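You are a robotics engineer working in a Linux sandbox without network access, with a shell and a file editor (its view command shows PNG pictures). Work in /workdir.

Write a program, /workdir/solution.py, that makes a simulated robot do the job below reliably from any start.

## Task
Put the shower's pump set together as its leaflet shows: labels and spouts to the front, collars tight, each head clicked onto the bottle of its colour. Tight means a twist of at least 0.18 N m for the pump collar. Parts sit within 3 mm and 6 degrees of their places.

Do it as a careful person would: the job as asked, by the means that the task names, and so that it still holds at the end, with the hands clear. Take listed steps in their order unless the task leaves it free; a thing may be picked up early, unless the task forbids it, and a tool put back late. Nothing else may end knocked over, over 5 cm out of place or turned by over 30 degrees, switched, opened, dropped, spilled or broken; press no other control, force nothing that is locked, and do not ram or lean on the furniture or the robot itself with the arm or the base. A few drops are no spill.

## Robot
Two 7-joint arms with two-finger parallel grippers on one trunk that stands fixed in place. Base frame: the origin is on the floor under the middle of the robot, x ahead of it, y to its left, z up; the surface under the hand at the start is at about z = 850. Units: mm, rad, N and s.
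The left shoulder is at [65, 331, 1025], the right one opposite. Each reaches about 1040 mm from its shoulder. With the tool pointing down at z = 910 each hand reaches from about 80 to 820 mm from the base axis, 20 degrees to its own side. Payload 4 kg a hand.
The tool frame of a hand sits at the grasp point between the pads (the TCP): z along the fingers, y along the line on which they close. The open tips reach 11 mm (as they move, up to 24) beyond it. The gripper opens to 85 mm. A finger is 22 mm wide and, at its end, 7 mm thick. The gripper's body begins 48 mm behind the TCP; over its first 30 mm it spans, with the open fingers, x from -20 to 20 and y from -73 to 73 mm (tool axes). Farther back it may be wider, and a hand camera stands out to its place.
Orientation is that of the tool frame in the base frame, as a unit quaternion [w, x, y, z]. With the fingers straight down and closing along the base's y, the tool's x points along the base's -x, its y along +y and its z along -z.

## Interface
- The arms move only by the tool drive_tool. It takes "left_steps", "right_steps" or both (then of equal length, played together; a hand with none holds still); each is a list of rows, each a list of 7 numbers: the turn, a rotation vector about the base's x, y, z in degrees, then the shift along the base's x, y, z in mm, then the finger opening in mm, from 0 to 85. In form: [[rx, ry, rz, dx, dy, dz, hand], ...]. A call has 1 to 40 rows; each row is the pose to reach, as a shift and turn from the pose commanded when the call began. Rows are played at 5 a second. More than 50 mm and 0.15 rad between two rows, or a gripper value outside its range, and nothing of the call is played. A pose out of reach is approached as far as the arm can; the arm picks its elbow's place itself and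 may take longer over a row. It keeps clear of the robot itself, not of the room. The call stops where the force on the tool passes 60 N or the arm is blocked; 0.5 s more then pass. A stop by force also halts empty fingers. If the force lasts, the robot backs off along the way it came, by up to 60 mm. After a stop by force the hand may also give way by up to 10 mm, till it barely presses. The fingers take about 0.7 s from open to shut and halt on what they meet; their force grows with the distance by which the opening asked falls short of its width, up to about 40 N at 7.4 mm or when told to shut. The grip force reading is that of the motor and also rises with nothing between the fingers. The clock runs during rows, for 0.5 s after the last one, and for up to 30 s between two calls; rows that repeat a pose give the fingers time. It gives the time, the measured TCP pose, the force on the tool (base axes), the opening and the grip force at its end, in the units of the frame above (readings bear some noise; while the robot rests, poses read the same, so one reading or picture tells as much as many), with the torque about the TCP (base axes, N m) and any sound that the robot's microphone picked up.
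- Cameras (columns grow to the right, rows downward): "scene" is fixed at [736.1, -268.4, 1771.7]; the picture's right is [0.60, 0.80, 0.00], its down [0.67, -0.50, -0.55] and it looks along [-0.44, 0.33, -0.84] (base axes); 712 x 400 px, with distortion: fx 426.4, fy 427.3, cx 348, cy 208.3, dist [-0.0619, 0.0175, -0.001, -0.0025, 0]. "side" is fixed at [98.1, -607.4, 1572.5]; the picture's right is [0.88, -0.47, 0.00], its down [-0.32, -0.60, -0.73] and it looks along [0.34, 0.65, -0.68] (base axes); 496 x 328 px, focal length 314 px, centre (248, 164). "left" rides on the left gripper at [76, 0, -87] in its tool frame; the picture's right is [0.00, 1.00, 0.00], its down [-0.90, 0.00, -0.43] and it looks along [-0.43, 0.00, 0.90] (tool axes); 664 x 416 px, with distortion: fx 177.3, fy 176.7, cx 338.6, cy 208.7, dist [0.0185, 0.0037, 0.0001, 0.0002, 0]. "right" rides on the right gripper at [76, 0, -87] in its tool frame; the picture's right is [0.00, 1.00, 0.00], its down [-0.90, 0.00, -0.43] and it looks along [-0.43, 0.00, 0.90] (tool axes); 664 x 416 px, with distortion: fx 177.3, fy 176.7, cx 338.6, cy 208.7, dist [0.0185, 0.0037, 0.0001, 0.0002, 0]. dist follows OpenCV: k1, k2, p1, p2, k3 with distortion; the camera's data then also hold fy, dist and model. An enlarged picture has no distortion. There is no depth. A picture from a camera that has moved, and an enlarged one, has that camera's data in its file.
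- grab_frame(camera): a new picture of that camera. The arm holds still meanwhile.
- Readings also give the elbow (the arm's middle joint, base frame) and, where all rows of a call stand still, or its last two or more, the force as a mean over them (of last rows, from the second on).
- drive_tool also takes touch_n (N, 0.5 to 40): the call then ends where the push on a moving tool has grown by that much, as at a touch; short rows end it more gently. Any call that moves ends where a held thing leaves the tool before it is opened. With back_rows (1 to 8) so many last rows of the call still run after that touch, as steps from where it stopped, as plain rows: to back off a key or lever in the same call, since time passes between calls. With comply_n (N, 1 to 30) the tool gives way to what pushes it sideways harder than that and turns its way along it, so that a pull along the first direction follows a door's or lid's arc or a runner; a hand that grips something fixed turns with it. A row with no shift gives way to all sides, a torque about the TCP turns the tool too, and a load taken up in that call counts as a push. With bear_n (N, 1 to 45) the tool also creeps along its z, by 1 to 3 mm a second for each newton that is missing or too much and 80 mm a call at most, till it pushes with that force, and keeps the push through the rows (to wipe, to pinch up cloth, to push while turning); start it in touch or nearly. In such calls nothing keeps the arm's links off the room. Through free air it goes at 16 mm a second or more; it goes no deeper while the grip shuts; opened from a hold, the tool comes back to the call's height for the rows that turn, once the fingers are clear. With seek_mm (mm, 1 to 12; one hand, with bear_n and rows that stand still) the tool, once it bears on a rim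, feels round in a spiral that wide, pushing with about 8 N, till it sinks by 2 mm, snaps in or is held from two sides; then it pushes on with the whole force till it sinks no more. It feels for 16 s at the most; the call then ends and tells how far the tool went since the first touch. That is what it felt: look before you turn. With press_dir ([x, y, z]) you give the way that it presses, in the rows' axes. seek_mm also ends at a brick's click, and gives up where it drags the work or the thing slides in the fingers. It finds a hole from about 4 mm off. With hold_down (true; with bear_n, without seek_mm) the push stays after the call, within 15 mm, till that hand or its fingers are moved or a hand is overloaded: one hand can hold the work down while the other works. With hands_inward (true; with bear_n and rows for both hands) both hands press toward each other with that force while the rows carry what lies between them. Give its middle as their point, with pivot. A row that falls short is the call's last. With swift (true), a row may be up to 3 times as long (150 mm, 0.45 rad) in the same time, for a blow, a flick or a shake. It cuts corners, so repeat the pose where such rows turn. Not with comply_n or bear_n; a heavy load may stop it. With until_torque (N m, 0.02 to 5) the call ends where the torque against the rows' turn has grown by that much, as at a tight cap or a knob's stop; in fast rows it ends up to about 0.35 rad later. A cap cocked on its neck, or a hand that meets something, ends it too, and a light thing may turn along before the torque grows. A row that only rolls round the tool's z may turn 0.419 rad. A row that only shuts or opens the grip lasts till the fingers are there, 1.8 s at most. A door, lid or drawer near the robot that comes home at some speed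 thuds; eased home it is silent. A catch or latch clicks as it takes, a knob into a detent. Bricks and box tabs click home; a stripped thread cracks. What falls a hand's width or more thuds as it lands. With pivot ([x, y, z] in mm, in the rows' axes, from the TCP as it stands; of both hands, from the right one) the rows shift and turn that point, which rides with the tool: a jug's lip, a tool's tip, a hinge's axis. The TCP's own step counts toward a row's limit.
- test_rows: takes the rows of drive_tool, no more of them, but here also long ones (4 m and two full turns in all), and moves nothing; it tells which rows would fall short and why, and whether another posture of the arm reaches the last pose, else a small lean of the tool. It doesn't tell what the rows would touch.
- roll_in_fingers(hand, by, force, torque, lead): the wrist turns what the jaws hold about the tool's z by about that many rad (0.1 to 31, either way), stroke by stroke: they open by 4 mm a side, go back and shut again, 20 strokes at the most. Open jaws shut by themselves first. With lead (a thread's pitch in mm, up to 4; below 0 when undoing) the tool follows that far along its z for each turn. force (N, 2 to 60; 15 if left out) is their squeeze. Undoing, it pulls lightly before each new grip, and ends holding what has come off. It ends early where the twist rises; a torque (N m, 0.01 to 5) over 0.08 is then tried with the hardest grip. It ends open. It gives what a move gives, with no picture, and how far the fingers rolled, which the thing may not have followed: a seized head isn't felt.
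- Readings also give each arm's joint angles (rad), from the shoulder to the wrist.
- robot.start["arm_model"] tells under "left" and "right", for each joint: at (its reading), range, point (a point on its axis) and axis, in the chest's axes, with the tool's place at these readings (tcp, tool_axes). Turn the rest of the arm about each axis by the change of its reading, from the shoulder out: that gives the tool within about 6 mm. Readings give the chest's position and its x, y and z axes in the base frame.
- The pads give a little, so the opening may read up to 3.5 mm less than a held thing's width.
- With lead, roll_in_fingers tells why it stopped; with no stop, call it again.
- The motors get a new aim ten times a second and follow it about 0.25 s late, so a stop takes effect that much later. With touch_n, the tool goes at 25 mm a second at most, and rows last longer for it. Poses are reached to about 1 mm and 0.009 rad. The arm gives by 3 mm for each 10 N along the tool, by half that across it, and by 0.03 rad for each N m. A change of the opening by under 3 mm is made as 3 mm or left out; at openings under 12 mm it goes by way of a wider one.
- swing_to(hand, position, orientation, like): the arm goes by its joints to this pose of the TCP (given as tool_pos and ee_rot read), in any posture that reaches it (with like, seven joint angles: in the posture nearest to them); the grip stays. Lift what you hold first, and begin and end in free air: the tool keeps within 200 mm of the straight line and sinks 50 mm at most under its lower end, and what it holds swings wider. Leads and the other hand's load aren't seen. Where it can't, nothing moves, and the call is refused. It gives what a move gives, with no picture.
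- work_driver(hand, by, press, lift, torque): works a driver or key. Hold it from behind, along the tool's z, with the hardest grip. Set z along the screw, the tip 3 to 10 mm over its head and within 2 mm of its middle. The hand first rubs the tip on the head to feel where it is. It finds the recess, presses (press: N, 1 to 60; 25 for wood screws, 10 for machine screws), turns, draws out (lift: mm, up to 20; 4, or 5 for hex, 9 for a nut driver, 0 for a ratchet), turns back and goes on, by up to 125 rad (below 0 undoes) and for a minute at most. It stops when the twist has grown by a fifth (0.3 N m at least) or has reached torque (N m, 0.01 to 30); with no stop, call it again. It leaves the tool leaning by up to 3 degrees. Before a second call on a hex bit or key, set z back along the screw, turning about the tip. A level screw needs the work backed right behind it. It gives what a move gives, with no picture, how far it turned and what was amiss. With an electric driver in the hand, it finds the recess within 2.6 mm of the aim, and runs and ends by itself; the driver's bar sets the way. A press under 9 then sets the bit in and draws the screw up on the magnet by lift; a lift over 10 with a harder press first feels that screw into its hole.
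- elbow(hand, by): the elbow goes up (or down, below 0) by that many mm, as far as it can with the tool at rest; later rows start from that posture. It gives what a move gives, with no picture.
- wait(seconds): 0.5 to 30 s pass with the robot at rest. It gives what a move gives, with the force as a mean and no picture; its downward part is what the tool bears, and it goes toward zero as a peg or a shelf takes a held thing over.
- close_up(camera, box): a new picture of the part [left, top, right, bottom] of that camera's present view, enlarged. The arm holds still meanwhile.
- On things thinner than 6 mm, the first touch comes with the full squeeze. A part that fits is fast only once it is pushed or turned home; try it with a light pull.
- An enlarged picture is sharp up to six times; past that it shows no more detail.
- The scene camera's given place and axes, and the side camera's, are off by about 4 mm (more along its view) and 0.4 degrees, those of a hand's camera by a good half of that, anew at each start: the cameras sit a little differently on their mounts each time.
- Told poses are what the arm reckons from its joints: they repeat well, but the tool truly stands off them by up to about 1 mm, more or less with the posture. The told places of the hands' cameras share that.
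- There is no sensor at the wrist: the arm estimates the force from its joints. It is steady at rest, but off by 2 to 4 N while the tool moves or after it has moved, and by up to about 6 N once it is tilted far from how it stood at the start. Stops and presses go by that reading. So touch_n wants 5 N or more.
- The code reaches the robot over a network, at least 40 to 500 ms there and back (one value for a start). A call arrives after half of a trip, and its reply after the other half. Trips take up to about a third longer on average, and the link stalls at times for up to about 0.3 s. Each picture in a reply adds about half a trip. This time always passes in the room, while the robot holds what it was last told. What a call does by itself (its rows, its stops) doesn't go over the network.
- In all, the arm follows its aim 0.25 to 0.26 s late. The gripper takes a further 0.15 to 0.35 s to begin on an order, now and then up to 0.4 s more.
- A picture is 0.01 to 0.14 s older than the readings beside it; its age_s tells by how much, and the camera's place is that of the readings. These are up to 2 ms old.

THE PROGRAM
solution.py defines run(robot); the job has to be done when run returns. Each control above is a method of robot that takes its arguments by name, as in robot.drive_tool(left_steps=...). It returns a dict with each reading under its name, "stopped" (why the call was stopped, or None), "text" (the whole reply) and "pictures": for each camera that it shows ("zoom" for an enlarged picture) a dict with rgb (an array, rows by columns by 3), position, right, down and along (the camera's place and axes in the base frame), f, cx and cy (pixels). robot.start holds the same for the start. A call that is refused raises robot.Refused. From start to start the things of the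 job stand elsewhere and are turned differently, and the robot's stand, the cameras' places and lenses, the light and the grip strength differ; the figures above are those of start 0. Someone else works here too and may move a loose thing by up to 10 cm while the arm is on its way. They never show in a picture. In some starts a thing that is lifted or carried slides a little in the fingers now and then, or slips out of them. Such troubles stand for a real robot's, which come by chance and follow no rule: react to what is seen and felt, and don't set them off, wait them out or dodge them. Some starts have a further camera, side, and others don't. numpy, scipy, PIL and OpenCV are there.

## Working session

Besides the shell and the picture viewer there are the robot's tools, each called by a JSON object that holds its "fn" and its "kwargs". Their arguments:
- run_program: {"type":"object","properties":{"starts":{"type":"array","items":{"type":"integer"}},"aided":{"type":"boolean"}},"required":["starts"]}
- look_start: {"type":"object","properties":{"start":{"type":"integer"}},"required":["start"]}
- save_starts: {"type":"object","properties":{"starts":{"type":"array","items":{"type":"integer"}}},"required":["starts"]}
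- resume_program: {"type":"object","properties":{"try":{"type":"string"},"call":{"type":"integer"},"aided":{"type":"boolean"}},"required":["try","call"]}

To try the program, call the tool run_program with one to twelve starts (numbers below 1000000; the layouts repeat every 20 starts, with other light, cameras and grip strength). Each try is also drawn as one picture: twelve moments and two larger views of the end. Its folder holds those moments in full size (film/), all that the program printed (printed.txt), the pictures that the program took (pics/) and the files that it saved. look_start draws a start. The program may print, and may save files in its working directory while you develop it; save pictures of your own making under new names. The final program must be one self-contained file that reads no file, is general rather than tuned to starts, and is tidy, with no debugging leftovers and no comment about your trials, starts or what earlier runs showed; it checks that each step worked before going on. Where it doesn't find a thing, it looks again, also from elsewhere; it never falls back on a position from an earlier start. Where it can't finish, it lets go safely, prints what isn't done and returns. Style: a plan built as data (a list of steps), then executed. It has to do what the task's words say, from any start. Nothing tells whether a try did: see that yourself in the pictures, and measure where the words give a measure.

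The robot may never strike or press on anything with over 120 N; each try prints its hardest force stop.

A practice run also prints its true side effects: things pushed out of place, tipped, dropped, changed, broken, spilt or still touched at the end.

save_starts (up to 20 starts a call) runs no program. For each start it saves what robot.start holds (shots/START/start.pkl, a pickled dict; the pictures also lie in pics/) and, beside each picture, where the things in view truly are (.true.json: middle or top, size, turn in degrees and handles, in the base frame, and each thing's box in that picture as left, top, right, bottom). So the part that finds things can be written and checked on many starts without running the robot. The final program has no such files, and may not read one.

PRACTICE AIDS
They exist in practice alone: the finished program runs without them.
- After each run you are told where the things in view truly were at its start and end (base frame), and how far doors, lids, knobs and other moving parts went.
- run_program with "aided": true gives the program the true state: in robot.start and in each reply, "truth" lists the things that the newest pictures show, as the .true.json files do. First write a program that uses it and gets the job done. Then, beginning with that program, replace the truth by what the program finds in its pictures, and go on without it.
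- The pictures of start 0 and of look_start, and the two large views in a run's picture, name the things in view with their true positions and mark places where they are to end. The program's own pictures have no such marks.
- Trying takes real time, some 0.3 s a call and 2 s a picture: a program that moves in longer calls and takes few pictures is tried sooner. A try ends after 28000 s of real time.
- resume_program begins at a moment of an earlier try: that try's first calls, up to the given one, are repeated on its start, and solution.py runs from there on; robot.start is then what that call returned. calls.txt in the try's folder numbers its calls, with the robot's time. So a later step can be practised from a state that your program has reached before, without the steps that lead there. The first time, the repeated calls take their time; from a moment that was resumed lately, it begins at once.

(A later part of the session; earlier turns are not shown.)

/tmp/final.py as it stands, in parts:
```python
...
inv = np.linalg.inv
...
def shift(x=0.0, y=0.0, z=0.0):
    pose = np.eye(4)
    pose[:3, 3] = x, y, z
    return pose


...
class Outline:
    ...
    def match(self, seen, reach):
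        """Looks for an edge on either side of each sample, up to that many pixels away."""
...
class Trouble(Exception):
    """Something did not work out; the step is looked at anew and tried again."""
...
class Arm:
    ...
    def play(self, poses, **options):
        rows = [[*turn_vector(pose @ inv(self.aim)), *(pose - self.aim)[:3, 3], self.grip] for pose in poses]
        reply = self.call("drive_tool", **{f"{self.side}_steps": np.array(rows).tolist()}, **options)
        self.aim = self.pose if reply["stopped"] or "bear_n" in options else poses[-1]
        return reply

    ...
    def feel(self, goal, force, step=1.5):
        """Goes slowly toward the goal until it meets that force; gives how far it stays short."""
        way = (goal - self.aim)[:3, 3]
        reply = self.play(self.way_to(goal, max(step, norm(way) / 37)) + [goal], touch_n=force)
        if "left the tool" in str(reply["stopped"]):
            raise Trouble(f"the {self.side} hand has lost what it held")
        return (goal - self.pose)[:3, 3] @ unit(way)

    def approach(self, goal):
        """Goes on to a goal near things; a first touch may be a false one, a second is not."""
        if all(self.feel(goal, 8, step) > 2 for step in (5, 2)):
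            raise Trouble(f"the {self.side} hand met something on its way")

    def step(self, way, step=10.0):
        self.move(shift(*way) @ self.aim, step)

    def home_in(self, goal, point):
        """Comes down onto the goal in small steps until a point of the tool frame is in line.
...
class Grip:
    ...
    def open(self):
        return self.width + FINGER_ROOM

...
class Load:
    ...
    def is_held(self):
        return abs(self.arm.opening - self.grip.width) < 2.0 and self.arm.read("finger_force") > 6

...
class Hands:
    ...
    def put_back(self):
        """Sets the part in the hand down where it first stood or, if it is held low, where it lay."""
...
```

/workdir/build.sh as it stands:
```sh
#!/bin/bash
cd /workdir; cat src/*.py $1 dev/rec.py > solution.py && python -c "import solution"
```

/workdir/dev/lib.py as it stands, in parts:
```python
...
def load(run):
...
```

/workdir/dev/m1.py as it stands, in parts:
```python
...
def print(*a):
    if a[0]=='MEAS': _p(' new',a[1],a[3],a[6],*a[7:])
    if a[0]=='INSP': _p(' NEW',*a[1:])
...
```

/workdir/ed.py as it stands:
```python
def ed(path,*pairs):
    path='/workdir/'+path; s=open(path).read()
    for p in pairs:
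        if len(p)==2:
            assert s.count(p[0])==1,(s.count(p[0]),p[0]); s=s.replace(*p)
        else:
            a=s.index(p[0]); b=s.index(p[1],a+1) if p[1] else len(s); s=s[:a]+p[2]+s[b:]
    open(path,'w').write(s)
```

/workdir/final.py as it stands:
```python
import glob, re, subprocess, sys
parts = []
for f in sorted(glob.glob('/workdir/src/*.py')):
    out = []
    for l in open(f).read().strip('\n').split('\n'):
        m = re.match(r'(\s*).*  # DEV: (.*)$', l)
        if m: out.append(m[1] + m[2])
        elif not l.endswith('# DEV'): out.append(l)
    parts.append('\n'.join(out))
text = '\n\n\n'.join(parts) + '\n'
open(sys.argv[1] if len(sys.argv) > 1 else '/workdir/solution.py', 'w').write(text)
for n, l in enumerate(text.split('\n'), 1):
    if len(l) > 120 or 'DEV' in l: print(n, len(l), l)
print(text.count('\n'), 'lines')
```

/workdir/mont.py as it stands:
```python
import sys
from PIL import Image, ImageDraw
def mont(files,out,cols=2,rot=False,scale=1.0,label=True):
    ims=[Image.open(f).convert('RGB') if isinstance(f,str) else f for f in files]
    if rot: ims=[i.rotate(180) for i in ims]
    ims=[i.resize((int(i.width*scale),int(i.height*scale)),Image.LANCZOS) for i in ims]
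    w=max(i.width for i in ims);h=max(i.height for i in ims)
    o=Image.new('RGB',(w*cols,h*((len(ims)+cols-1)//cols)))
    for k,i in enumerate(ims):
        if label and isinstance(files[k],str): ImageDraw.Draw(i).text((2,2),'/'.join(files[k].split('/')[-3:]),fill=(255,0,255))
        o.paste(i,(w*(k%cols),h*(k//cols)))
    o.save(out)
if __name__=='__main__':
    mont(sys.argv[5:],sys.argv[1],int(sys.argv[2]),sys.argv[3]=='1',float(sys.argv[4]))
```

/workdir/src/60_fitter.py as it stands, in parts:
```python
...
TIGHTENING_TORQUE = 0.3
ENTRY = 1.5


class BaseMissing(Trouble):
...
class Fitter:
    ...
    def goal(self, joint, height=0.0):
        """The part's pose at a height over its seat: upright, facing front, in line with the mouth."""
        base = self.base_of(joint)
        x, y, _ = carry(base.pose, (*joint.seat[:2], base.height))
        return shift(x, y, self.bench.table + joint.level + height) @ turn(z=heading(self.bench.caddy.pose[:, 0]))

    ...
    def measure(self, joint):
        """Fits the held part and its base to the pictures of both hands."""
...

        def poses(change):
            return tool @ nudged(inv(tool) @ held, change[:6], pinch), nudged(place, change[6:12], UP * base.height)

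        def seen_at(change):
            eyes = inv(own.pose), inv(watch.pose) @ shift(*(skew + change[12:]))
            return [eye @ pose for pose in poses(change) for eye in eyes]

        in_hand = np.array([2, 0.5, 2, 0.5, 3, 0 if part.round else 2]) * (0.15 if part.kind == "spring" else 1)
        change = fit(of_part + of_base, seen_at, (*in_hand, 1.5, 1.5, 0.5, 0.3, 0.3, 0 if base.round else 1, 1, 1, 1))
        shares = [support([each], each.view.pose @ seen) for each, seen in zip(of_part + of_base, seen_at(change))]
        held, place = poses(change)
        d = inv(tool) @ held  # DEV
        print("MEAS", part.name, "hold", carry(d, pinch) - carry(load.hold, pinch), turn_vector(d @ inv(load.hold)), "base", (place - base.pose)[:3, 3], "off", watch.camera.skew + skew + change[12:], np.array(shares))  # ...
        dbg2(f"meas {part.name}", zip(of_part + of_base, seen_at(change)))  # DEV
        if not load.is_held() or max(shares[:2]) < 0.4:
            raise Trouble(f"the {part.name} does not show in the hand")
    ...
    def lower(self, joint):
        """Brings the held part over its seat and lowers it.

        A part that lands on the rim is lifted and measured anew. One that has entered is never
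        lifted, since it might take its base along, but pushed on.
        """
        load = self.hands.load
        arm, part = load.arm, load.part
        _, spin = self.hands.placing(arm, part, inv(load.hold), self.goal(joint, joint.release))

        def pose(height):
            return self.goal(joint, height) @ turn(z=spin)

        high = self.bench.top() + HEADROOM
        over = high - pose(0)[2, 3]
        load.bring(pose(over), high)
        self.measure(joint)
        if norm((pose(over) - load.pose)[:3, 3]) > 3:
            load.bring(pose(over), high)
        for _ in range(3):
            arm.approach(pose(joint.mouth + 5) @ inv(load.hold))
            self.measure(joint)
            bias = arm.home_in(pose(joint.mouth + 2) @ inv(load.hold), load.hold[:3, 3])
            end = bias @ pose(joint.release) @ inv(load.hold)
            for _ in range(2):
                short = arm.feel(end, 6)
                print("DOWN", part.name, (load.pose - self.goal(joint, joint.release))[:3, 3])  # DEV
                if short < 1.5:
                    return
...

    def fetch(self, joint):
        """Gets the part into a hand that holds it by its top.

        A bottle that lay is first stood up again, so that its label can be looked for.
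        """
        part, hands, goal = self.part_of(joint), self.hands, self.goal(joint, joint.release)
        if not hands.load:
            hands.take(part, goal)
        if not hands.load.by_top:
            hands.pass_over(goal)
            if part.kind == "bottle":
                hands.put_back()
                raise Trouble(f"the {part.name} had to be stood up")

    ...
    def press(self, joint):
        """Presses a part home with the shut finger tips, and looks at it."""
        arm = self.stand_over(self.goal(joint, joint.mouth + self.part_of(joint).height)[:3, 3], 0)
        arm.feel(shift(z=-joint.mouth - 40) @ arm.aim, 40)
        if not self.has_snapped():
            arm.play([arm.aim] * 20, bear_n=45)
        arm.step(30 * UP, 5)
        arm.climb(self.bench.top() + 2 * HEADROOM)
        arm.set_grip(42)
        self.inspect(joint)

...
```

```bash
cd /workdir; cat > dev/chk.py <<'E'
import sys,re,glob,numpy as np
num=lambda s:[float(x) for x in re.findall(r'-?\d+\.?\d*(?:e[-+]\d+)?',s)]
for run in sorted(sum((glob.glob(f'/workdir/runs/{a}*') for a in sys.argv[1:]),[])):
    n=0;out=[];snaps=0;tight=0;heads={}
    for l in open(run+'/out.txt'):
        l=l.strip(); m=re.match(r'# (\d+) ',l); bad=False
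        if m:
            n=int(m[1]); snaps+='snap' in l
            if ' roll_' in l: tight+='torque asked' in l and num(l[l.index('fingers rolled'):])[0]<0.2
            else: bad=('heard' in l and 'snap' not in l) or 'REFUSED' in l or ('stopped' in l and not l.endswith('touch'))
            l=l[:30]+l[l.find('j7'):]
        elif l.startswith('MEAS'):
            v=num(l); k=l.split()[1]; bad=max(map(abs,v[:3]))>1.5 or max(map(abs,v[3:6]))>2.5 or max(map(abs,v[6:8]))>2.5 or min(v[12],v[14],v[15])<0.55 or (v[13]<0.5 and k!='spring')
        elif l.startswith('INSP'):
            v=num(l); bad=v[-1]<0.62 or max(map(abs,v[:2]))>2 or abs(v[2])>(3.5 if 'head' in l else 1.3) or abs(v[5])>2 or max(map(abs,v[3:5]))>2
            if 'head' in l: heads[l.split()[1]]=(v[2],v[5])
        elif l.startswith('PICK'): v=num(l); bad=v[-1]<(0.55 if 'spring' in l else 0.65) or max(map(abs,v[-4:-2]))>2.2
        elif l.startswith('BORE'): bad=num(l)[0]>0.75
        elif l.startswith('fixture'): bad=num(l)[-2]<0.55
        elif l.startswith('calibrated'): bad=min(num(l)[3:5])<0.76
        elif l.startswith('grasp'): bad=num(l)[0]>25
        elif l.startswith('label'): bad=max(num(l))<0.65
        else: bad=not l.startswith(('STEP','slide?','homed','DOWN','END'))
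        if bad: out.append(f'  {n} '+re.sub(r' +',' ',l)[:150])
    print(run[14:],'snaps',snaps,'tight',tight,heads); print('\n'.join(out[:25]))
E
python dev/chk.py 033; awk '/STEP insert the green bottle/{f=1} f' runs/033_start20/out.txt | head -75 | grep -v -E "pic |slide" | cut -c1-175
```

```text
033_start20 snaps 3 tight 3 {'orange': (0.05, 0.6), 'green': (-0.12, -0.1), 'blue': (-0.15, 0.0)}
  116 to insert the green bottle: the green bottle did not go in
  358 PUSH piston [ 0.03 0.28 -0.69]
  490 INSP orange head [ 0.22 -1.67 3.72] lean [2.01 0.71] yaw -0.1 0.85
  497 to click the orange head of the orange bottle: the right arm fell short of its goal
  525 INSP green head [ 0.67 -1.94 3.36] lean [2.99 1.54] yaw -0.1 0.85
033_start23 snaps 3 tight 3 {'orange': (0.49, 0.3), 'green': (0.42, 0.2), 'blue': (0.35, -0.4)}
  444 INSP orange head [-0.18 0.1 4.31] lean [ 0.08 -0.16] yaw 0.5 0.89
  494 MEAS blue head hold [-1.95 -0.03 -0.79] [-0.43 0.33 2.05] base [-0.78 0.71 -0.08] off [-0.46 -0.23 -0.21] [0.85 0.8 0.8 0.88]
033_start25 snaps 3 tight 3 {'orange': (1.39, -0.3), 'green': (0.42, -0.3), 'blue': (0.48, -0.6)}
  113 MEAS blue bottle hold [-1.03 -0.28 -1.56] [ 0.02 0.42 -0.78] base [ 0.47 -0.04 -0.03] off [ 1.68 0.93 -0.47] [0.7 0.82 0.9 0.74]
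  443 PUSH orange head [0.83 0.18 0.66]
  504 PUSH blue head [0.93 0.54 0.56]
033_start27 snaps 3 tight 3 {'orange': (0.31, 1.1), 'green': (0.24, 0.3), 'blue': (0.16, 1.0)}
  136 PICK barrel [351.43 373.88 855.17] lean [-0.44 0.95] yaw 0.8 moved [-0.72 -2.29 0.01] 0.8
  519 MEAS brush hold [ 0.81 0. -1.58] [ 0.26 -0. 0. ] base [0.57 0.77 0.35] off [-1.29 -0.15 -0.64] [0.73 0.72 0.9 0.82]
STEP insert the green bottle [real 132 cpu 24]
grasp left 0.1 108 [ -0.     0.   124.53] lean [-0. -0.] yaw 90.0
   # 78 drive l  t 125.5 [429.8, 481.3, 1032.2] F [1.1, -1.1, -0.4] Tz -0.01 op 34.9 0.0 j7 0.454 
   # 79 drive l  t 126.5 [429.9, 480.8, 1019.9] F [1.0, 2.2, 1.1] Tz -0.04 op 34.9 0.1 j7 0.454 
PICK green bottle [429.96 480.83 855.72] lean [ 0.31 -0.19] yaw -89.4 moved [ 0.1  -0.03  0.03] 0.87
   # 81 drive l {'touch_n': 8} t 129.2 [429.4, 479.8, 979.3] F [0.9, 0.1, -0.4] Tz 0.06 op 34.9 0.1 j7 0.459 
   # 82 drive l  t 130.8 [429.4, 479.7, 980.5] F [0.0, 1.0, -1.3] Tz -0.04 op 24.8 17.7 j7 0.459 
   # 83 drive l  t 132.5 [429.6, 479.7, 1025.2] F [1.2, -0.8, -0.1] Tz 0.0 op 24.8 18.1 j7 0.443 
   # 84 drive l  t 134.3 [429.2, 479.8, 1132.0] F [1.4, 1.6, -0.5] Tz 0.0 op 24.8 17.7 j7 0.429 
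   # 85 drive l  t 137.4 [432.9, 65.4, 1131.9] F [1.2, 2.8, -1.1] Tz -0.04 op 24.8 17.9 j7 -0.532 
MEAS green bottle hold [ 0.89 -0.01 -0.16] [-0.07 -0.23  0.52] base [-0.07 -0.47  0.14] off [-1.3  -1.33 -0.26] [0.75 0.86 0.93 0.92]
   # 88 drive l {'touch_n': 8} t 143.9 [432.0, 66.2, 1021.9] F [0.3, 1.6, 1.8] Tz -0.04 op 24.8 18.2 j7 -0.55 
MEAS green bottle hold [-0.24  0.11 -0.13] [-0.45 -0.11 -1.81] base [-0.25  0.21 -0.06] off [-1.14 -1.71  0.09] [0.82 0.88 0.87 0.85]
   # 91 drive l  t 145.9 [432.0, 66.7, 1020.9] F [1.7, 2.4, -0.6] Tz -0.03 op 24.8 18.2 j7 -0.531 
   # 92 drive l  t 146.7 [432.2, 65.4, 1019.3] F [2.2, 2.0, 0.7] Tz -0.06 op 24.8 17.5 j7 -0.534 
   # 93 drive l  t 147.4 [431.5, 66.7, 1021.3] F [0.9, 0.4, -0.7] Tz -0.02 op 24.8 18.1 j7 -0.532 
   # 94 drive l  t 148.2 [431.5, 65.5, 1019.3] F [0.6, 0.6, -0.6] Tz -0.03 op 24.8 17.9 j7 -0.534 
homed 3 [-0.23 -0.22 -0.  ] [-0.49 -0.69  0.  ]
   # 95 drive l {'touch_n': 6} t 149.8 [432.3, 65.1, 1016.9] F [2.3, -1.2, 0.3] Tz 0.04 op 24.8 18.1 j7 -0.536 stopped in row 5 (left hand): touch
DOWN green bottle [ 0.57 -0.62 23.09]
   # 96 drive l {'touch_n': 6} t 151.2 [432.0, 65.3, 1017.0] F [1.1, -1.3, 0.7] Tz -0.05 op 24.8 18.1 j7 -0.536 stopped in row 4 (left hand): touch
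DOWN green bottle [ 0.5  -0.68 23.19]
   # 97 drive l {'touch_n': 8} t 152.3 [431.4, 66.5, 1022.6] F [2.6, 2.5, -2.0] Tz -0.08 op 24.8 18.5 j7 -0.522 
MEAS green bottle hold [0.27 0.09 0.11] [ 0.25 -0.1  -0.54] base [0.2  0.09 0.14] off [-1.25 -1.66 -0.2 ] [0.77 0.77 0.88 0.85]
   # 100 drive l  t 154.3 [431.8, 66.9, 1021.3] F [0.6, 0.6, -1.3] Tz -0.09 op 24.8 17.5 j7 -0.51 
   # 101 drive l  t 155.1 [431.0, 67.1, 1018.9] F [1.3, 0.1, -0.3] Tz -0.05 op 24.8 17.9 j7 -0.511 
   # 102 drive l  t 155.8 [432.2, 67.3, 1021.4] F [0.5, 1.0, -1.9] Tz -0.03 op 24.8 18.3 j7 -0.511 
   # 103 drive l  t 156.6 [431.2, 66.7, 1019.1] F [0.8, 0.9, -0.7] Tz -0.04 op 24.8 18.0 j7 -0.513 
   # 104 drive l  t 157.3 [431.7, 66.8, 1020.9] F [0.7, -0.7, -0.7] Tz -0.04 op 24.8 18.5 j7 -0.511 
homed 4 [-0.39  0.13  0.  ] [ 0.96 -0.66  0.  ]
   # 105 drive l {'touch_n': 6} t 159.2 [432.7, 66.7, 1017.3] F [0.5, -0.9, 1.0] Tz -0.06 op 24.8 17.7 j7 -0.511 stopped in row 6 (left hand): touch
DOWN green bottle [ 0.61  0.03 23.38]
   # 106 drive l {'touch_n': 6} t 160.7 [431.7, 66.5, 1017.4] F [3.1, -0.7, 0.0] Tz 0.0 op 24.8 18.5 j7 -0.513 stopped in row 5 (left hand): touch
DOWN green bottle [-0.12  0.07 23.48]
   # 107 drive l {'touch_n': 8} t 161.9 [431.4, 66.3, 1022.3] F [2.0, 0.2, -1.6] Tz 0.02 op 24.8 18.6 j7 -0.513 
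MEAS green bottle hold [ 0.19  0.04 -0.12] [ 0.11 -1.42 -0.67] base [-0.38  0.    0.01] off [-0.95 -1.52 -0.13] [0.76 0.81 0.87 0.85]
   # 110 drive l  t 163.8 [430.7, 66.6, 1020.6] F [1.2, 0.1, -0.7] Tz -0.04 op 24.8 17.9 j7 -0.517 
   # 111 drive l  t 164.6 [431.7, 67.1, 1019.4] F [1.7, 0.7, -0.5] Tz -0.1 op 24.8 18.1 j7 -0.515 
   # 112 drive l  t 165.3 [431.6, 66.6, 1020.1] F [0.7, 0.3, -2.1] Tz -0.1 op 24.8 17.4 j7 -0.515 
homed 2 [0.17 0.23 0.  ] [ 0.11 -0.47  0.  ]
   # 113 drive l {'touch_n': 6} t 167.3 [431.7, 66.3, 1017.0] F [1.8, 1.7, -1.7] Tz -0.12 op 24.8 17.5 j7 -0.517 stopped in row 7 (left hand): touch
DOWN green bottle [ 0.27 -0.07 23.23]
   # 114 drive l {'touch_n': 6} t 168.6 [431.6, 66.2, 1016.9] F [1.5, 1.8, -1.0] Tz -0.1 op 24.8 17.9 j7 -0.517 stopped in row 4 (left hand): touch
DOWN green bottle [ 0.17 -0.17 23.13]
   # 115 drive l  t 169.8 [431.6, 66.1, 1016.9] F [1.6, 1.8, -1.3] Tz -0.11 op 24.8 18.3 j7 -0.517 
   # 116 drive l  t 171.6 [431.2, 66.3, 1131.9] F [1.3, -0.2, -2.2] Tz 0.1 op 24.8 18.0 j7 -0.499 
to insert the green bottle: the green bottle did not go in
STEP insert the green bottle [real 193 cpu 29]
   # 117 drive l  t 172.5 [431.1, 66.4, 1131.9] F [1.3, -0.2, -2.2] Tz 0.1 op 24.8 18.6 j7 -0.499 
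MEAS green bottle hold [-0.54  0.01 -0.03] [0.25 0.55 0.14] base [ 0.59 -0.15  0.24] off [-1.38 -0.98 -0.6 ] [0.79 0.81 0.93 0.92]
   # 120 drive l {'touch_n': 8} t 178.9 [431.6, 67.0, 1022.0] F [2.6, 0.5, 1.0] Tz 0.02 op 24.8 18.7 j7 -0.511 
MEAS green bottle hold [-0.05 -0.06 -0.19] [-0.17 -0.12 -0.14] base [-0.25  0.16 -0.08] off [-1.19 -1.37 -0.13] [0.78 0.77 0.87 0.85]
   # 123 drive l  t 180.9 [431.6, 66.9, 1020.9] F [1.9, -0.3, -0.8] Tz -0.06 op 24.8 17.4 j7 -0.51 
   # 124 drive l  t 181.7 [431.8, 66.6, 1019.2] F [3.0, 0.8, 0.0] Tz -0.07 op 24.8 17.9 j7 -0.51 
   # 125 drive l  t 182.5 [430.6, 67.0, 1020.5] F [2.4, 0.7, 0.2] Tz -0.1 op 24.8 18.3 j7 -0.511 
   # 126 drive l  t 183.2 [431.0, 66.7, 1019.4] F [0.5, 0.3, 0.2] Tz -0.14 op 24.8 17.9 j7 -0.511 
```

```bash
cd /workdir && awk '/STEP click the orange/{f=1} f' runs/033_start20/out.txt | head -22 | cut -c1-190
```

```text
STEP click the orange head of the orange bottle [real 1321 cpu 62]
   # 491 drive r  t 979.8 [441.3, 141.3, 1077.1] F [-1.4, -1.7, 2.6] Tz -0.11 op 0.0 29.3 j7 -0.808 
   # 492 drive r  t 980.8 [440.2, 141.0, 1054.9] F [1.4, -0.4, 0.5] Tz -0.14 op 0.0 29.1 j7 -0.799 
   # 493 drive r {'touch_n': 40} t 986.8 [441.0, 140.9, 1046.7] F [-0.7, -1.9, 4.5] Tz -0.12 op 0.0 28.2 j7 -0.794 stopped in row 28 (right hand): touch
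   # 494 drive r {'bear_n': 45} t 991.4 [440.8, 141.4, 1044.8] F [-4.3, -4.7, 45.0] Tz 0.12 op 0.0 27.6 j7 -0.791 heard: snap
   # 495 drive r  t 993.5 [440.7, 141.4, 1045.2] F [-1.5, -1.4, 7.1] Tz 0.07 op 0.0 28.1 j7 -0.798 
   # 496 drive r  t 995.5 [440.3, 141.3, 1071.0] F [0.2, 0.6, 1.1] Tz -0.1 op 0.0 29.3 j7 -0.805 
   # 497 drive r  t 996.5 [440.3, 140.5, 1076.5] F [0.1, -0.3, -0.1] Tz -0.03 op 0.0 29.2 j7 -0.806 
to click the orange head of the orange bottle: the right arm fell short of its goal
STEP click the orange head of the orange bottle [real 1368 cpu 62]
   # 498 drive r  t 997.4 [440.4, 140.7, 1076.7] F [-0.3, -1.2, 1.0] Tz -0.05 op 0.0 29.5 j7 -0.81 
   # 499 drive r  t 998.4 [441.1, 141.3, 1054.8] F [-1.0, -1.4, -0.3] Tz 0.03 op 0.0 29.5 j7 -0.803 
   # 500 drive r {'touch_n': 40} t 1004.5 [441.1, 141.6, 1045.5] F [-1.1, -1.6, 3.7] Tz -0.12 op 0.0 29.3 j7 -0.799 stopped in row 28 (right hand): touch
   # 501 drive r  t 1006.7 [441.2, 141.3, 1074.4] F [-1.0, -3.5, 0.2] Tz -0.07 op 0.0 28.6 j7 -0.812 
   # 502 drive r  t 1008.5 [441.2, 141.3, 1074.4] F [-1.0, -3.5, 0.1] Tz -0.07 op 42.0 0.1 j7 -0.812 
   # 503 pic right [real 1390 cpu 62]
   # 504 pic left [real 1391 cpu 62]
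INSP orange head [-1.03 -0.35  0.05] lean [-0.4   0.09] yaw 0.6 0.88
STEP insert the green head of the green bottle [real 1391 cpu 62]
grasp right 3.4 10 [-0.   -0.   26.66] lean [ 0. -0.] yaw 105.0
   # 505 drive r  t 1012.1 [446.5, -189.1, 1071.8] F [0.6, 0.1, -0.2] Tz 0.03 op 32.1 0.1 j7 -0.182 
   # 506 drive r  t 1014.1 [446.0, -188.6, 921.6] F [0.9, 0.4, 0.4] Tz -0.11 op 32.1 0.1 j7 -0.12 
```

```bash
cd /workdir && awk '/# 126 /{f=1} f' runs/033_start20/out.txt | head -22 | grep -v -E "pic |slide" | cut -c1-175; for r in runs/033_* runs/029_*; do echo $r; grep "^DOWN" $r/out.txt | tr -d '[]' | awk '{printf "%s:%.0f ", substr($(NF-3),1,3), $NF}'; echo; grep -E "^MEAS.*bottle" $r/out.txt | sed -E 's/.*\] \[(.*)\] base.*/\1/' | awk '{printf "%s ", $3}'; echo; done; rm -f v/*.png; python mont.py v/a.png 1 0 1 runs/033_start20/d0090_meas* runs/033_start20/d0109_meas*
```

```text
   # 126 drive l  t 183.2 [431.0, 66.7, 1019.4] F [0.5, 0.3, 0.2] Tz -0.14 op 24.8 17.9 j7 -0.511 
homed 3 [-0.05  0.22  0.  ] [-0.29 -0.41  0.  ]
   # 127 drive l {'touch_n': 6} t 185.0 [432.3, 66.9, 1017.2] F [-0.3, 0.8, -1.3] Tz -0.05 op 24.8 17.7 j7 -0.51 stopped in row 6 (left hand): touch
DOWN green bottle [ 1.    0.43 23.63]
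   # 128 drive l {'touch_n': 6} t 186.3 [431.7, 66.5, 1017.2] F [3.4, 0.4, -1.0] Tz -0.04 op 24.8 18.4 j7 -0.511 stopped in row 4 (left hand): touch
DOWN green bottle [ 0.63 -0.23 23.64]
   # 129 drive l {'touch_n': 8} t 187.3 [431.8, 66.7, 1021.9] F [0.2, 0.0, -2.0] Tz -0.13 op 24.8 17.9 j7 -0.515 
MEAS green bottle hold [0.47 0.02 0.21] [-0.06 -1.57  0.02] base [-0.15  0.09 -0.11] off [-1.05 -1.56 -0.04] [0.77 0.81 0.87 0.84]
   # 132 drive l  t 189.3 [431.0, 66.9, 1020.8] F [1.9, -0.4, -2.7] Tz 0.01 op 24.8 17.4 j7 -0.531 
   # 133 drive l  t 190.1 [430.8, 66.8, 1019.4] F [1.1, 0.4, -0.1] Tz 0.06 op 24.8 18.2 j7 -0.531 
homed 1 [-0.11  0.02  0.  ] [-0.05 -0.06  0.  ]
   # 134 drive l {'touch_n': 6} t 191.8 [431.6, 67.0, 1017.3] F [0.5, 0.3, 0.5] Tz 0.01 op 24.8 18.3 j7 -0.531 stopped in row 6 (left hand): touch
DOWN green bottle [ 0.69  0.22 23.57]
   # 135 drive l {'touch_n': 6} t 193.2 [430.7, 67.1, 1017.2] F [2.2, -0.9, 0.6] Tz 0.06 op 24.8 17.8 j7 -0.531 stopped in row 4 (left hand): touch
DOWN green bottle [-0.46  0.33 23.47]
   # 136 drive l {'touch_n': 8} t 194.4 [430.7, 67.0, 1021.8] F [1.9, -0.7, -1.8] Tz -0.1 op 24.8 17.8 j7 -0.522 
runs/033_start20
bot:-0 bot:23 bot:23 bot:23 bot:23 bot:23 bot:23 bot:24 bot:24 bot:24 bot:23 bot:0 bot:0 bar:-0 bar:-1 bar:-0 spr:0 spr:-0 spr:0 pis:0 pis:0 pis:7 pis:7 col:-0 col:0 col:-0 hea:3 hea:3 hea:3 hea:3 hea:0 bru:0 fun:-0 
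0.53 -0.37 0.52 -1.81 -0.54 -0.67 0.14 -0.14 0.02 1.97 0.27 -0.4 
runs/033_start23
bot:-0 bot:0 bot:0 bar:-0 bar:0 bar:-1 spr:-0 spr:0 spr:-0 pis:0 pis:14 pis:0 pis:-0 col:5 col:0 col:0 col:-0 hea:4 hea:4 hea:1 hea:0 bru:-0 fun:-0 
-0.1 -0.22 -0.25 -0.26 -0.04 -0.28 
runs/033_start25
bot:-0 bot:-0 bot:0 bar:0 bar:9 bar:1 bar:-0 spr:0 spr:-1 spr:0 pis:1 pis:0 pis:0 col:0 col:0 col:3 col:0 hea:2 hea:2 hea:3 hea:3 hea:4 hea:3 bru:-1 fun:-1 
-0.39 0.8 -0.38 0.53 -0.78 1.21 
runs/033_start27
bot:23 bot:23 bot:0 bot:-0 bot:-0 bar:0 bar:0 bar:-0 spr:0 spr:-0 spr:-0 pis:0 pis:-0 pis:-0 col:5 col:0 col:3 col:0 col:-0 hea:2 hea:2 hea:0 hea:0 bru:1 fun:-0 
-0.21 0.25 0.25 0.05 0.18 -0.26 0.52 
runs/029_start1
bot:0 bot:-0 bot:0 bar:-1 bar:-0 bar:0 spr:-0 spr:0 spr:-0 pis:0 pis:0 pis:0 col:-0 col:-0 col:3 col:3 hea:3 hea:3 hea:0 hea:1 bru:0 fun:-1 
-0.08 0.06 0.95 -0.56 0.9 -0.12 
```

View /workdir/v/a.png

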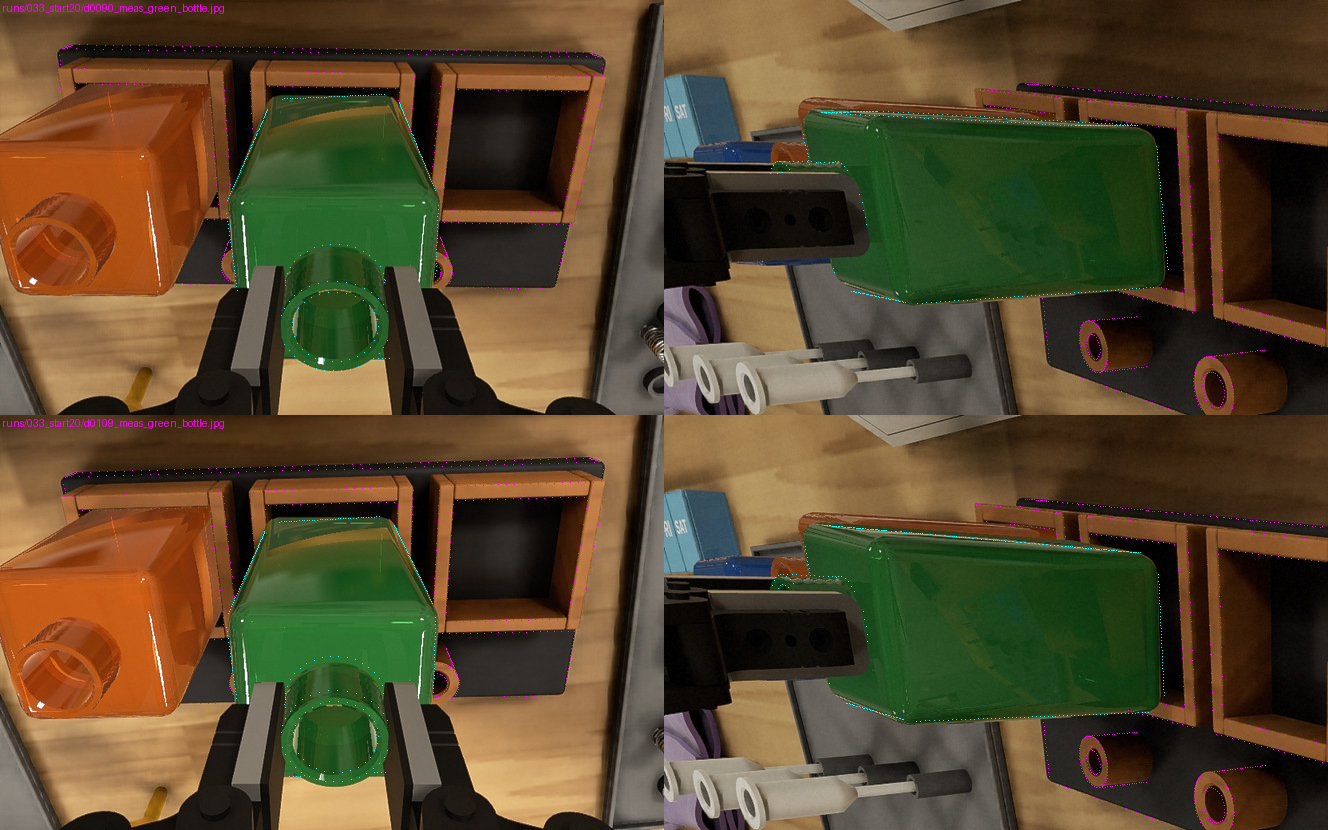

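```bash
cd /workdir && python - <<'E'
from ed import ed
ed('src/40_arm.py',
('''if reply["stopped"] or "bear_n" in options else''','''if reply["stopped"] else'''),
('''    def step(self, way''','''    def bear_down(self):
        """From a touch, presses down a little harder than any push fit needs, and eases off again."""
        self.play([self.aim] * 20, bear_n=45)
        self.play([shift(z=height) @ self.aim for height in (-2, -4, -4, -4, *range(0, 51, 5))])
        self.aim = self.pose

    def step(self, way'''))
ed('src/60_fitter.py',
('''            arm.play([arm.aim] * 20, bear_n=45)
''','''            arm.bear_down()
'''),
('np.array([2, 0.5, 2, 0.5, 3, 0 if part.round else 2])','np.array([2, 0.5, 2, 0.5, 3, 2 * (part.kind == "head")])'),
('''ENTRY = 1.5
''','''ENTRY = 1.5
AIMS = ((0, 0), (0, 0), (0.8, 0), (-0.8, 0), (0, 0.8), (0, -0.8))
'''),
('''A part that lands on the rim is lifted and measured anew. One that has entered is never
        lifted, since it might take its base along, but pushed on.''','''A part that lands on the rim is lifted, measured anew and then aimed a little aside. One
        that has entered is never lifted, since it might take its base along, but pushed on.'''),
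('        for _ in range(3):\n            arm.approach','    def fetch','''        for aside in AIMS:
            arm.approach(pose(joint.mouth + 5) @ inv(load.hold))
            self.measure(joint)
            start = shift(*aside) @ pose(joint.mouth + 2) @ inv(load.hold)
            end = shift(z=joint.release - joint.mouth - 2) @ arm.home_in(start, load.hold[:3, 3]) @ start
            for _ in range(2):
                arm.feel(end, 6)
                short = (arm.pose - end)[2, 3]
                print("DOWN", part.name, (load.pose - self.goal(joint, joint.release))[:3, 3])  # DEV
                if short < 1.5:
                    return
            if not load.is_held():
                raise Trouble(f"the {part.name} slipped out of the fingers")
            if part.kind == "collar":
                if short < 4:
                    return
            elif joint.release + short < joint.mouth - ENTRY:
                arm.feel(shift(z=-10) @ end, 20)
                print("PUSH", part.name, (load.pose - self.goal(joint, joint.release))[:3, 3])  # DEV
                arm.play([arm.pose])
                self.stiff.add(joint)
                return
        if part.kind == "bottle":
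            self.hands.put_back()
        raise Trouble(f"the {part.name} did not go in")

'''))
E
./build.sh && python final.py /tmp/final.py
```

```text
2021 lines
```

{"fn": "run_program", "kwargs": {"starts": [28,30,31,32,33]}}

```text
start 28: the program ran to its end; ended at 1286 s after 576 calls; force stops 0; side effects: none; picture: runs/034_start28/film.png
truly, at the start (base frame, mm): shower caddy base middle [378.0, -9.0, 872.0], turned 162.0 degrees; pump barrel middle [401.0, 199.0, 910.0], turned -90.0 degrees; pump spring middle [503.0, -405.0, 866.0], turned 161.0 degrees; pump piston middle [379.0, -398.0, 877.0], turned 42.0 degrees; empty shampoo bottle middle [482.0, 290.0, 912.0], turned -90.0 degrees; pump barrel middle [400.0, 261.0, 910.0], turned -90.0 degrees; pump spring middle [293.0, -364.0, 866.0], turned -59.0 degrees; pump piston middle [379.0, -269.0, 877.0], turned 83.0 degrees; empty conditioner bottle middle [482.0, 376.0, 912.0], turned -90.0 degrees; pump barrel middle [401.0, 324.0, 910.0], turned -90.0 degrees; pump spring middle [533.0, -257.0, 861.0], turned 78.0 degrees; pump piston middle [335.0, -285.0, 877.0], turned -44.0 degrees; empty body wash bottle middle [482.0, 204.0, 912.0], turned -90.0 degrees; refill funnel middle [304.0, 193.0, 883.0], turned 0.0 degrees; bottle brush middle [322.0, 310.0, 908.0], turned -90.0 degrees; pump collar middle [414.0, -220.0, 865.0], turned -90.0 degrees
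truly, at the end (base frame, mm): shower caddy base middle [378.0, -9.0, 872.0], turned 162.0 degrees; pump barrel middle [298.0, -8.0, 929.0], turned -86.0 degrees; pump spring middle [503.0, -405.0, 866.0], turned 161.0 degrees; pump piston middle [371.0, -31.0, 989.0], turned 41.0 degrees; empty shampoo bottle middle [518.0, -92.0, 894.0], turned -33.0 degrees; pump barrel middle [371.0, -31.0, 929.0], turned -89.0 degrees; pump spring middle [371.0, -30.0, 957.0], turned -52.0 degrees; pump piston middle [298.0, -8.0, 989.0], turned 88.0 degrees; empty conditioner bottle middle [371.0, -31.0, 925.0], turned 162.0 degrees; pump barrel middle [401.0, 324.0, 910.0], turned -90.0 degrees; pump spring middle [298.0, -8.0, 957.0], turned 64.0 degrees; pump piston middle [335.0, -285.0, 877.0], turned -44.0 degrees; empty body wash bottle middle [298.0, -7.0, 925.0], turned 163.0 degrees; refill funnel middle [426.0, 12.0, 896.0], turned -97.0 degrees; bottle brush middle [345.0, 38.0, 921.0], turned -93.0 degrees; pump collar middle [371.0, -31.0, 981.0], turned 72.0 degrees
#84 to insert the orange bottle: the orange bottle does not show in its place
#101 to insert the orange bottle: the orange bottle is no longer where it was
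#115 to insert the orange bottle: the orange bottle is no longer where it was
#129 to insert the orange bottle: the orange bottle is no longer where it was
#143 to insert the orange bottle: the orange bottle is no longer where it was
#157 to insert the orange bottle: the orange bottle is no longer where it was
#212 to insert the orange bottle: the right arm was stopped: stopped in row 2 (right hand): the held thing left the tool; the commanded pose is now the measured one
#212 gave up to insert the orange bottle

start 30: the program ran to its end; ended at 1151 s after 561 calls; force stops 0; side effects: none; picture: runs/034_start30/film.png
truly, at the start (base frame, mm): shower caddy base middle [416.0, -26.0, 872.0], turned 168.0 degrees; pump barrel middle [401.0, 149.0, 910.0], turned -90.0 degrees; pump spring middle [335.0, -295.0, 866.0], turned -72.0 degrees; pump piston middle [333.0, -473.0, 877.0], turned 50.0 degrees; empty shampoo bottle middle [471.0, 225.0, 912.0], turned -109.0 degrees; pump barrel middle [400.0, 212.0, 910.0], turned -90.0 degrees; pump spring middle [288.0, -385.0, 866.0], turned -56.0 degrees; pump piston middle [292.0, -319.0, 877.0], turned 45.0 degrees; empty conditioner bottle middle [482.0, 326.0, 912.0], turned -90.0 degrees; pump barrel middle [401.0, 274.0, 910.0], turned -90.0 degrees; pump spring middle [533.0, -316.0, 861.0], turned -61.0 degrees; pump piston middle [368.0, -436.0, 877.0], turned -141.0 degrees; empty body wash bottle middle [482.0, 154.0, 912.0], turned -90.0 degrees; refill funnel middle [255.0, 184.0, 878.0], turned -23.0 degrees; bottle brush middle [322.0, 260.0, 908.0], turned -90.0 degrees; pump collar middle [414.0, -270.0, 865.0], turned -90.0 degrees
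truly, at the end (base frame, mm): shower caddy base middle [416.0, -26.0, 872.0], turned 168.0 degrees; pump barrel middle [412.0, -50.0, 929.0], turned -89.0 degrees; pump spring middle [412.0, -49.0, 957.0], turned -36.0 degrees; pump piston middle [412.0, -49.0, 989.0], turned 52.0 degrees; empty shampoo bottle middle [486.0, -65.0, 925.0], turned 170.0 degrees; pump barrel middle [486.0, -65.0, 929.0], turned -106.0 degrees; pump spring middle [485.0, -65.0, 957.0], turned -50.0 degrees; pump piston middle [338.0, -34.0, 989.0], turned 49.0 degrees; empty conditioner bottle middle [412.0, -50.0, 925.0], turned 169.0 degrees; pump barrel middle [338.0, -35.0, 929.0], turned -86.0 degrees; pump spring middle [338.0, -35.0, 957.0], turned -56.0 degrees; pump piston middle [486.0, -65.0, 989.0], turned -138.0 degrees; empty body wash bottle middle [337.0, -34.0, 925.0], turned 169.0 degrees; refill funnel middle [462.0, -2.0, 896.0], turned -122.0 degrees; bottle brush middle [379.0, 15.0, 921.0], turned -95.0 degrees; pump collar middle [486.0, -65.0, 981.0], turned 69.0 degrees

start 31: the program ran to its end; ended at 1128 s after 556 calls; force stops 0; side effects: none; picture: runs/034_start31/film.png
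truly, at the start (base frame, mm): shower caddy base middle [401.0, 51.0, 872.0], turned 162.0 degrees; pump barrel middle [401.0, 299.0, 910.0], turned -90.0 degrees; pump spring middle [397.0, -331.0, 866.0], turned 39.0 degrees; pump piston middle [442.0, -297.0, 877.0], turned -27.0 degrees; empty shampoo bottle middle [469.0, 384.0, 912.0], turned -63.0 degrees; pump barrel middle [400.0, 361.0, 910.0], turned -90.0 degrees; pump spring middle [523.0, -73.0, 861.0], turned -98.0 degrees; pump piston middle [267.0, -71.0, 872.0], turned 59.0 degrees; empty conditioner bottle middle [482.0, 476.0, 912.0], turned -90.0 degrees; pump barrel middle [401.0, 424.0, 910.0], turned -90.0 degrees; pump spring middle [315.0, -326.0, 866.0], turned 128.0 degrees; pump piston middle [333.0, -129.0, 877.0], turned -110.0 degrees; empty body wash bottle middle [482.0, 304.0, 912.0], turned -90.0 degrees; refill funnel middle [367.0, 199.0, 878.0], turned -133.0 degrees; bottle brush middle [322.0, 410.0, 908.0], turned -90.0 degrees; pump collar middle [423.0, -120.0, 865.0], turned -90.0 degrees
truly, at the end (base frame, mm): shower caddy base middle [401.0, 51.0, 872.0], turned 162.0 degrees; pump barrel middle [322.0, 52.0, 929.0], turned -91.0 degrees; pump spring middle [394.0, 28.0, 957.0], turned 57.0 degrees; pump piston middle [394.0, 28.0, 989.0], turned -33.0 degrees; empty shampoo bottle middle [466.0, 4.0, 925.0], turned 163.0 degrees; pump barrel middle [394.0, 28.0, 929.0], turned -89.0 degrees; pump spring middle [467.0, 4.0, 957.0], turned -115.0 degrees; pump piston middle [466.0, 5.0, 989.0], turned 54.0 degrees; empty conditioner bottle middle [394.0, 28.0, 925.0], turned 162.0 degrees; pump barrel middle [466.0, 5.0, 929.0], turned -93.0 degrees; pump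 spring middle [322.0, 52.0, 957.0], turned 139.0 degrees; pump piston middle [322.0, 52.0, 990.0], turned -107.0 degrees; empty body wash bottle middle [322.0, 52.0, 925.0], turned 162.0 degrees; refill funnel middle [450.0, 70.0, 896.0], turned 132.0 degrees; bottle brush middle [369.0, 97.0, 921.0], turned -92.0 degrees; pump collar middle [466.0, 4.0, 981.0], turned 74.0 degrees

start 32: the program ran to its end; ended at 1084 s after 549 calls; force stops 0; side effects: none; picture: runs/034_start32/film.png
truly, at the start (base frame, mm): shower caddy base middle [409.0, -39.0, 872.0], turned -95.0 degrees; pump barrel middle [399.0, 160.0, 910.0], turned -90.0 degrees; pump spring middle [295.0, -298.0, 866.0], turned 9.0 degrees; pump piston middle [393.0, -222.0, 872.0], turned 34.0 degrees; empty shampoo bottle middle [480.0, 252.0, 912.0], turned -90.0 degrees; pump barrel middle [398.0, 222.0, 910.0], turned -90.0 degrees; pump spring middle [519.0, -221.0, 861.0], turned 124.0 degrees; pump piston middle [470.0, -253.0, 877.0], turned -176.0 degrees; empty conditioner bottle middle [479.0, 338.0, 912.0], turned -90.0 degrees; pump barrel middle [399.0, 286.0, 910.0], turned -90.0 degrees; pump spring middle [313.0, -441.0, 866.0], turned -118.0 degrees; pump piston middle [421.0, -480.0, 877.0], turned -112.0 degrees; empty body wash bottle middle [480.0, 166.0, 912.0], turned -90.0 degrees; refill funnel middle [275.0, 54.0, 878.0], turned 151.0 degrees; bottle brush middle [320.0, 271.0, 908.0], turned -90.0 degrees; pump collar middle [414.0, -270.0, 865.0], turned -90.0 degrees
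truly, at the end (base frame, mm): shower caddy base middle [409.0, -39.0, 872.0], turned -95.0 degrees; pump barrel middle [426.0, -117.0, 929.0], turned -92.0 degrees; pump spring middle [432.0, -42.0, 957.0], turned 81.0 degrees; pump piston middle [427.0, -117.0, 990.0], turned 40.0 degrees; empty shampoo bottle middle [439.0, 35.0, 925.0], turned -94.0 degrees; pump barrel middle [440.0, 35.0, 929.0], turned -93.0 degrees; pump spring middle [427.0, -117.0, 957.0], turned 143.0 degrees; pump piston middle [433.0, -41.0, 989.0], turned -172.0 degrees; empty conditioner bottle middle [433.0, -41.0, 925.0], turned -94.0 degrees; pump barrel middle [432.0, -42.0, 929.0], turned -94.0 degrees; pump spring middle [440.0, 36.0, 957.0], turned -103.0 degrees; pump piston middle [440.0, 34.0, 989.0], turned -113.0 degrees; empty body wash bottle middle [427.0, -117.0, 925.0], turned -95.0 degrees; refill funnel middle [378.0, 4.0, 896.0], turned 149.0 degrees; bottle brush middle [371.0, -81.0, 921.0], turned -172.0 degrees; pump collar middle [439.0, 35.0, 981.0], turned 75.0 degrees

start 33: the program ran to its end; ended at 1193 s after 579 calls; force stops 0; side effects: none; picture: runs/034_start33/film.png
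truly, at the start (base frame, mm): shower caddy base middle [393.0, -119.0, 872.0], turned 78.0 degrees; pump barrel middle [351.0, 99.0, 910.0], turned -90.0 degrees; pump spring middle [309.0, -514.0, 866.0], turned 84.0 degrees; pump piston middle [443.0, -289.0, 877.0], turned -81.0 degrees; empty shampoo bottle middle [432.0, 190.0, 912.0], turned -90.0 degrees; pump barrel middle [350.0, 161.0, 910.0], turned -90.0 degrees; pump spring middle [482.0, -398.0, 861.0], turned 12.0 degrees; pump piston middle [449.0, -501.0, 877.0], turned 155.0 degrees; empty conditioner bottle middle [432.0, 276.0, 912.0], turned -90.0 degrees; pump barrel middle [351.0, 225.0, 910.0], turned -90.0 degrees; pump spring middle [388.0, -517.0, 866.0], turned -6.0 degrees; pump piston middle [279.0, -529.0, 877.0], turned 179.0 degrees; empty body wash bottle middle [432.0, 104.0, 912.0], turned -90.0 degrees; refill funnel middle [248.0, -47.0, 878.0], turned 88.0 degrees; bottle brush middle [272.0, 210.0, 908.0], turned -90.0 degrees; pump collar middle [363.0, -335.0, 865.0], turned -105.0 degrees
truly, at the end (base frame, mm): shower caddy base middle [393.0, -119.0, 872.0], turned 78.0 degrees; pump barrel middle [369.0, -114.0, 929.0], turned -89.0 degrees; pump spring middle [354.0, -188.0, 957.0], turned 82.0 degrees; pump piston middle [369.0, -114.0, 990.0], turned -80.0 degrees; empty shampoo bottle middle [354.0, -188.0, 925.0], turned 79.0 degrees; pump barrel middle [354.0, -188.0, 929.0], turned -84.0 degrees; pump spring middle [369.0, -113.0, 957.0], turned 27.0 degrees; pump piston middle [354.0, -188.0, 989.0], turned 154.0 degrees; empty conditioner bottle middle [370.0, -114.0, 925.0], turned 79.0 degrees; pump barrel middle [386.0, -40.0, 929.0], turned -93.0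 degrees; pump spring middle [386.0, -39.0, 957.0], turned -14.0 degrees; pump piston middle [386.0, -39.0, 989.0], turned 180.0 degrees; empty body wash bottle middle [386.0, -39.0, 925.0], turned 78.0 degrees; refill funnel middle [417.0, -166.0, 896.0], turned 54.0 degrees; bottle brush middle [435.0, -82.0, 921.0], turned -171.0 degrees; pump collar middle [354.0, -188.0, 981.0], turned 34.0 degrees
```

```bash
cd /workdir && python dev/chk.py 034
```

```text
034_start28 snaps 2 tight 2 {'green': (-0.1, -0.0), 'blue': (0.22, 0.1)}
  38 fixture tray [400.95 290.11 850.23] lean [0. 0.] yaw -0.3 0.54 8
  79 PUSH orange bottle [ 4.79 -1.27 19.26]
  84 INSP orange bottle [-2.88 2.44 -6.24] lean [0.61 0.55] yaw 3.8 0.22
  84 to insert the orange bottle: the orange bottle does not show in its place
  86 INSP orange bottle [-2.57 2.3 -5.85] lean [0.23 0.37] yaw 4.6 0.22
  97 stray? orange bottle [461.23 -63. 892.08] lean [31.61 84.27] yaw -20.6 0.46 0.78 True
  97 stray? orange bottle [ 564.91 -100.34 892.08] lean [-28.92 -85.23] yaw 161.3 0.44 0.71 True
  97 stray? orange bottle [549.64 -96.12 876.08] lean [-34.8 -83. ] yaw 157.3 0.45 0.78 True
  97 FOUND orange bottle [461.23 -63. 892.08] lean [31.61 84.27] yaw -20.6
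  100 PICK orange bottle [463.43 -65.01 892.04] lean [30.03 84.8 ] yaw -41.1 moved [ 2.21 -2. -0.03] 0.27
  101 to insert the orange bottle: the orange bottle is no longer where it was
  111 stray? orange bottle [464.18 -62.22 892.08] lean [33.79 83.42] yaw -22.0 0.5 0.67 True
  111 stray? orange bottle [554.75 -99.16 892.08] lean [-34.14 -83.27] yaw 157.7 0.47 0.79 True
  111 stray? orange bottle [464.21 -62.25 892.08] lean [33.78 83.42] yaw -22.0 0.5 0.67 True
  111 stray? orange bottle [554.74 -99.15 892.08] lean [-34.14 -83.27] yaw 157.7 0.47 0.79 True
  111 stray? orange bottle [465.31 -64.11 912.5 ] lean [33.67 83.45] yaw 83.1 0.41 0.64 True
  111 stray? orange bottle [554.39 -98.24 876.08] lean [-34.02 -83.32] yaw 157.8 0.52 0.88 True
  111 FOUND orange bottle [554.39 -98.24 876.08] lean [-34.02 -83.32] yaw 157.8
  114 PICK orange bottle [556.05 -98.24 876.05] lean [-31.69 -84.21] yaw 163.8 moved [ 1.66 -0.01 -0.02] 0.36
  115 to insert the orange bottle: the orange bottle is no longer where it was
  125 stray? orange bottle [463.81 -62.55 892.08] lean [33.34 83.6 ] yaw -21.7 0.5 0.69 True
  125 stray? orange bottle [561.82 -98.25 892.08] lean [-26.61 -85.98] yaw 162.8 0.49 0.81 True
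  125 stray? orange bottle [464.15 -64.03 913.31] lean [34.19 85.07] yaw -179.4 0.41 0.66 True
  125 stray? orange bottle [463.66 -62.76 892.08] lean [33.04 83.71] yaw -21.5 0.51 0.69 True
  125 stray? orange bottle [561.77 -98.32 892.08] lean [-26.84 -85.91] yaw 162.7 0.49 0.81 True
034_start30 snaps 3 tight 3 {'orange': (0.13, -0.2), 'green': (0.27, -1.6), 'blue': (-0.09, -0.6)}
  434 PUSH orange head [ 0.63 0.22 -0.58]
  468 PUSH green head [ 0.7 0.31 -1.53]
034_start31 snaps 3 tight 3 {'orange': (0.15, 0.1), 'green': (-0.12, 0.4), 'blue': (-0.33, 0.0)}
  173 PICK barrel [399.27 299.92 854.43] lean [1.16 0.49] yaw 3.0 moved [0.01 3.42 0.02] 0.84
  434 PUSH orange head [ 0.54 0.43 -0.22]
  468 PUSH green head [0.53 0.31 0.06]
  491 MEAS blue head hold [-0.11 -0.05 0.4 ] [-0.04 -0.14 1.15] base [ 0.61 1.15 -0.03] off [-0.09 -2.11 1.26] [0.88 0.84 0.51 0.9 ]
  494 MEAS blue head hold [ 0.05 -0.04 -0.07] [-0. 0.1 0.12] base [-0.37 0.2 0.06] off [ 0.27 -2.23 1.17] [0.88 0.84 0.54 0.9 ]
034_start32 snaps 3 tight 3 {'orange': (0.22, -0.2), 'green': (0.02, 0.1), 'blue': (0.12, 2.1)}
  35 fixture tray [398.18 251.31 850.17] lean [0. 0.] yaw 0.4 0.52 8
  425 PUSH orange head [0.65 0.8 0.33]
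  457 PUSH green head [ 0.67 0.7 -0.03]
  490 INSP blue head [-0.04 0.11 0.12] lean [-0.07 -0.03] yaw 2.1 0.85
  497 INSP blue head [-0.39 0.4 0.12] lean [-0.09 -0.01] yaw 2.1 0.86
  512 MEAS brush hold [ 1.53 -0.16 -0.88] [-0.22 -0.76 0. ] base [ 0.18 0.3 -0.16] off [-0.28 0.32 0.15] [0.68 0.68 0.81 0.78]
034_start33 snaps 3 tight 3 {'orange': (0.05, -1.0), 'green': (0.23, -0.7), 'blue': (0.02, -0.5)}
  451 PUSH orange head [ 0.86 0.29 -0.47]
  515 PUSH blue head [0.5 1.13 0.06]
```

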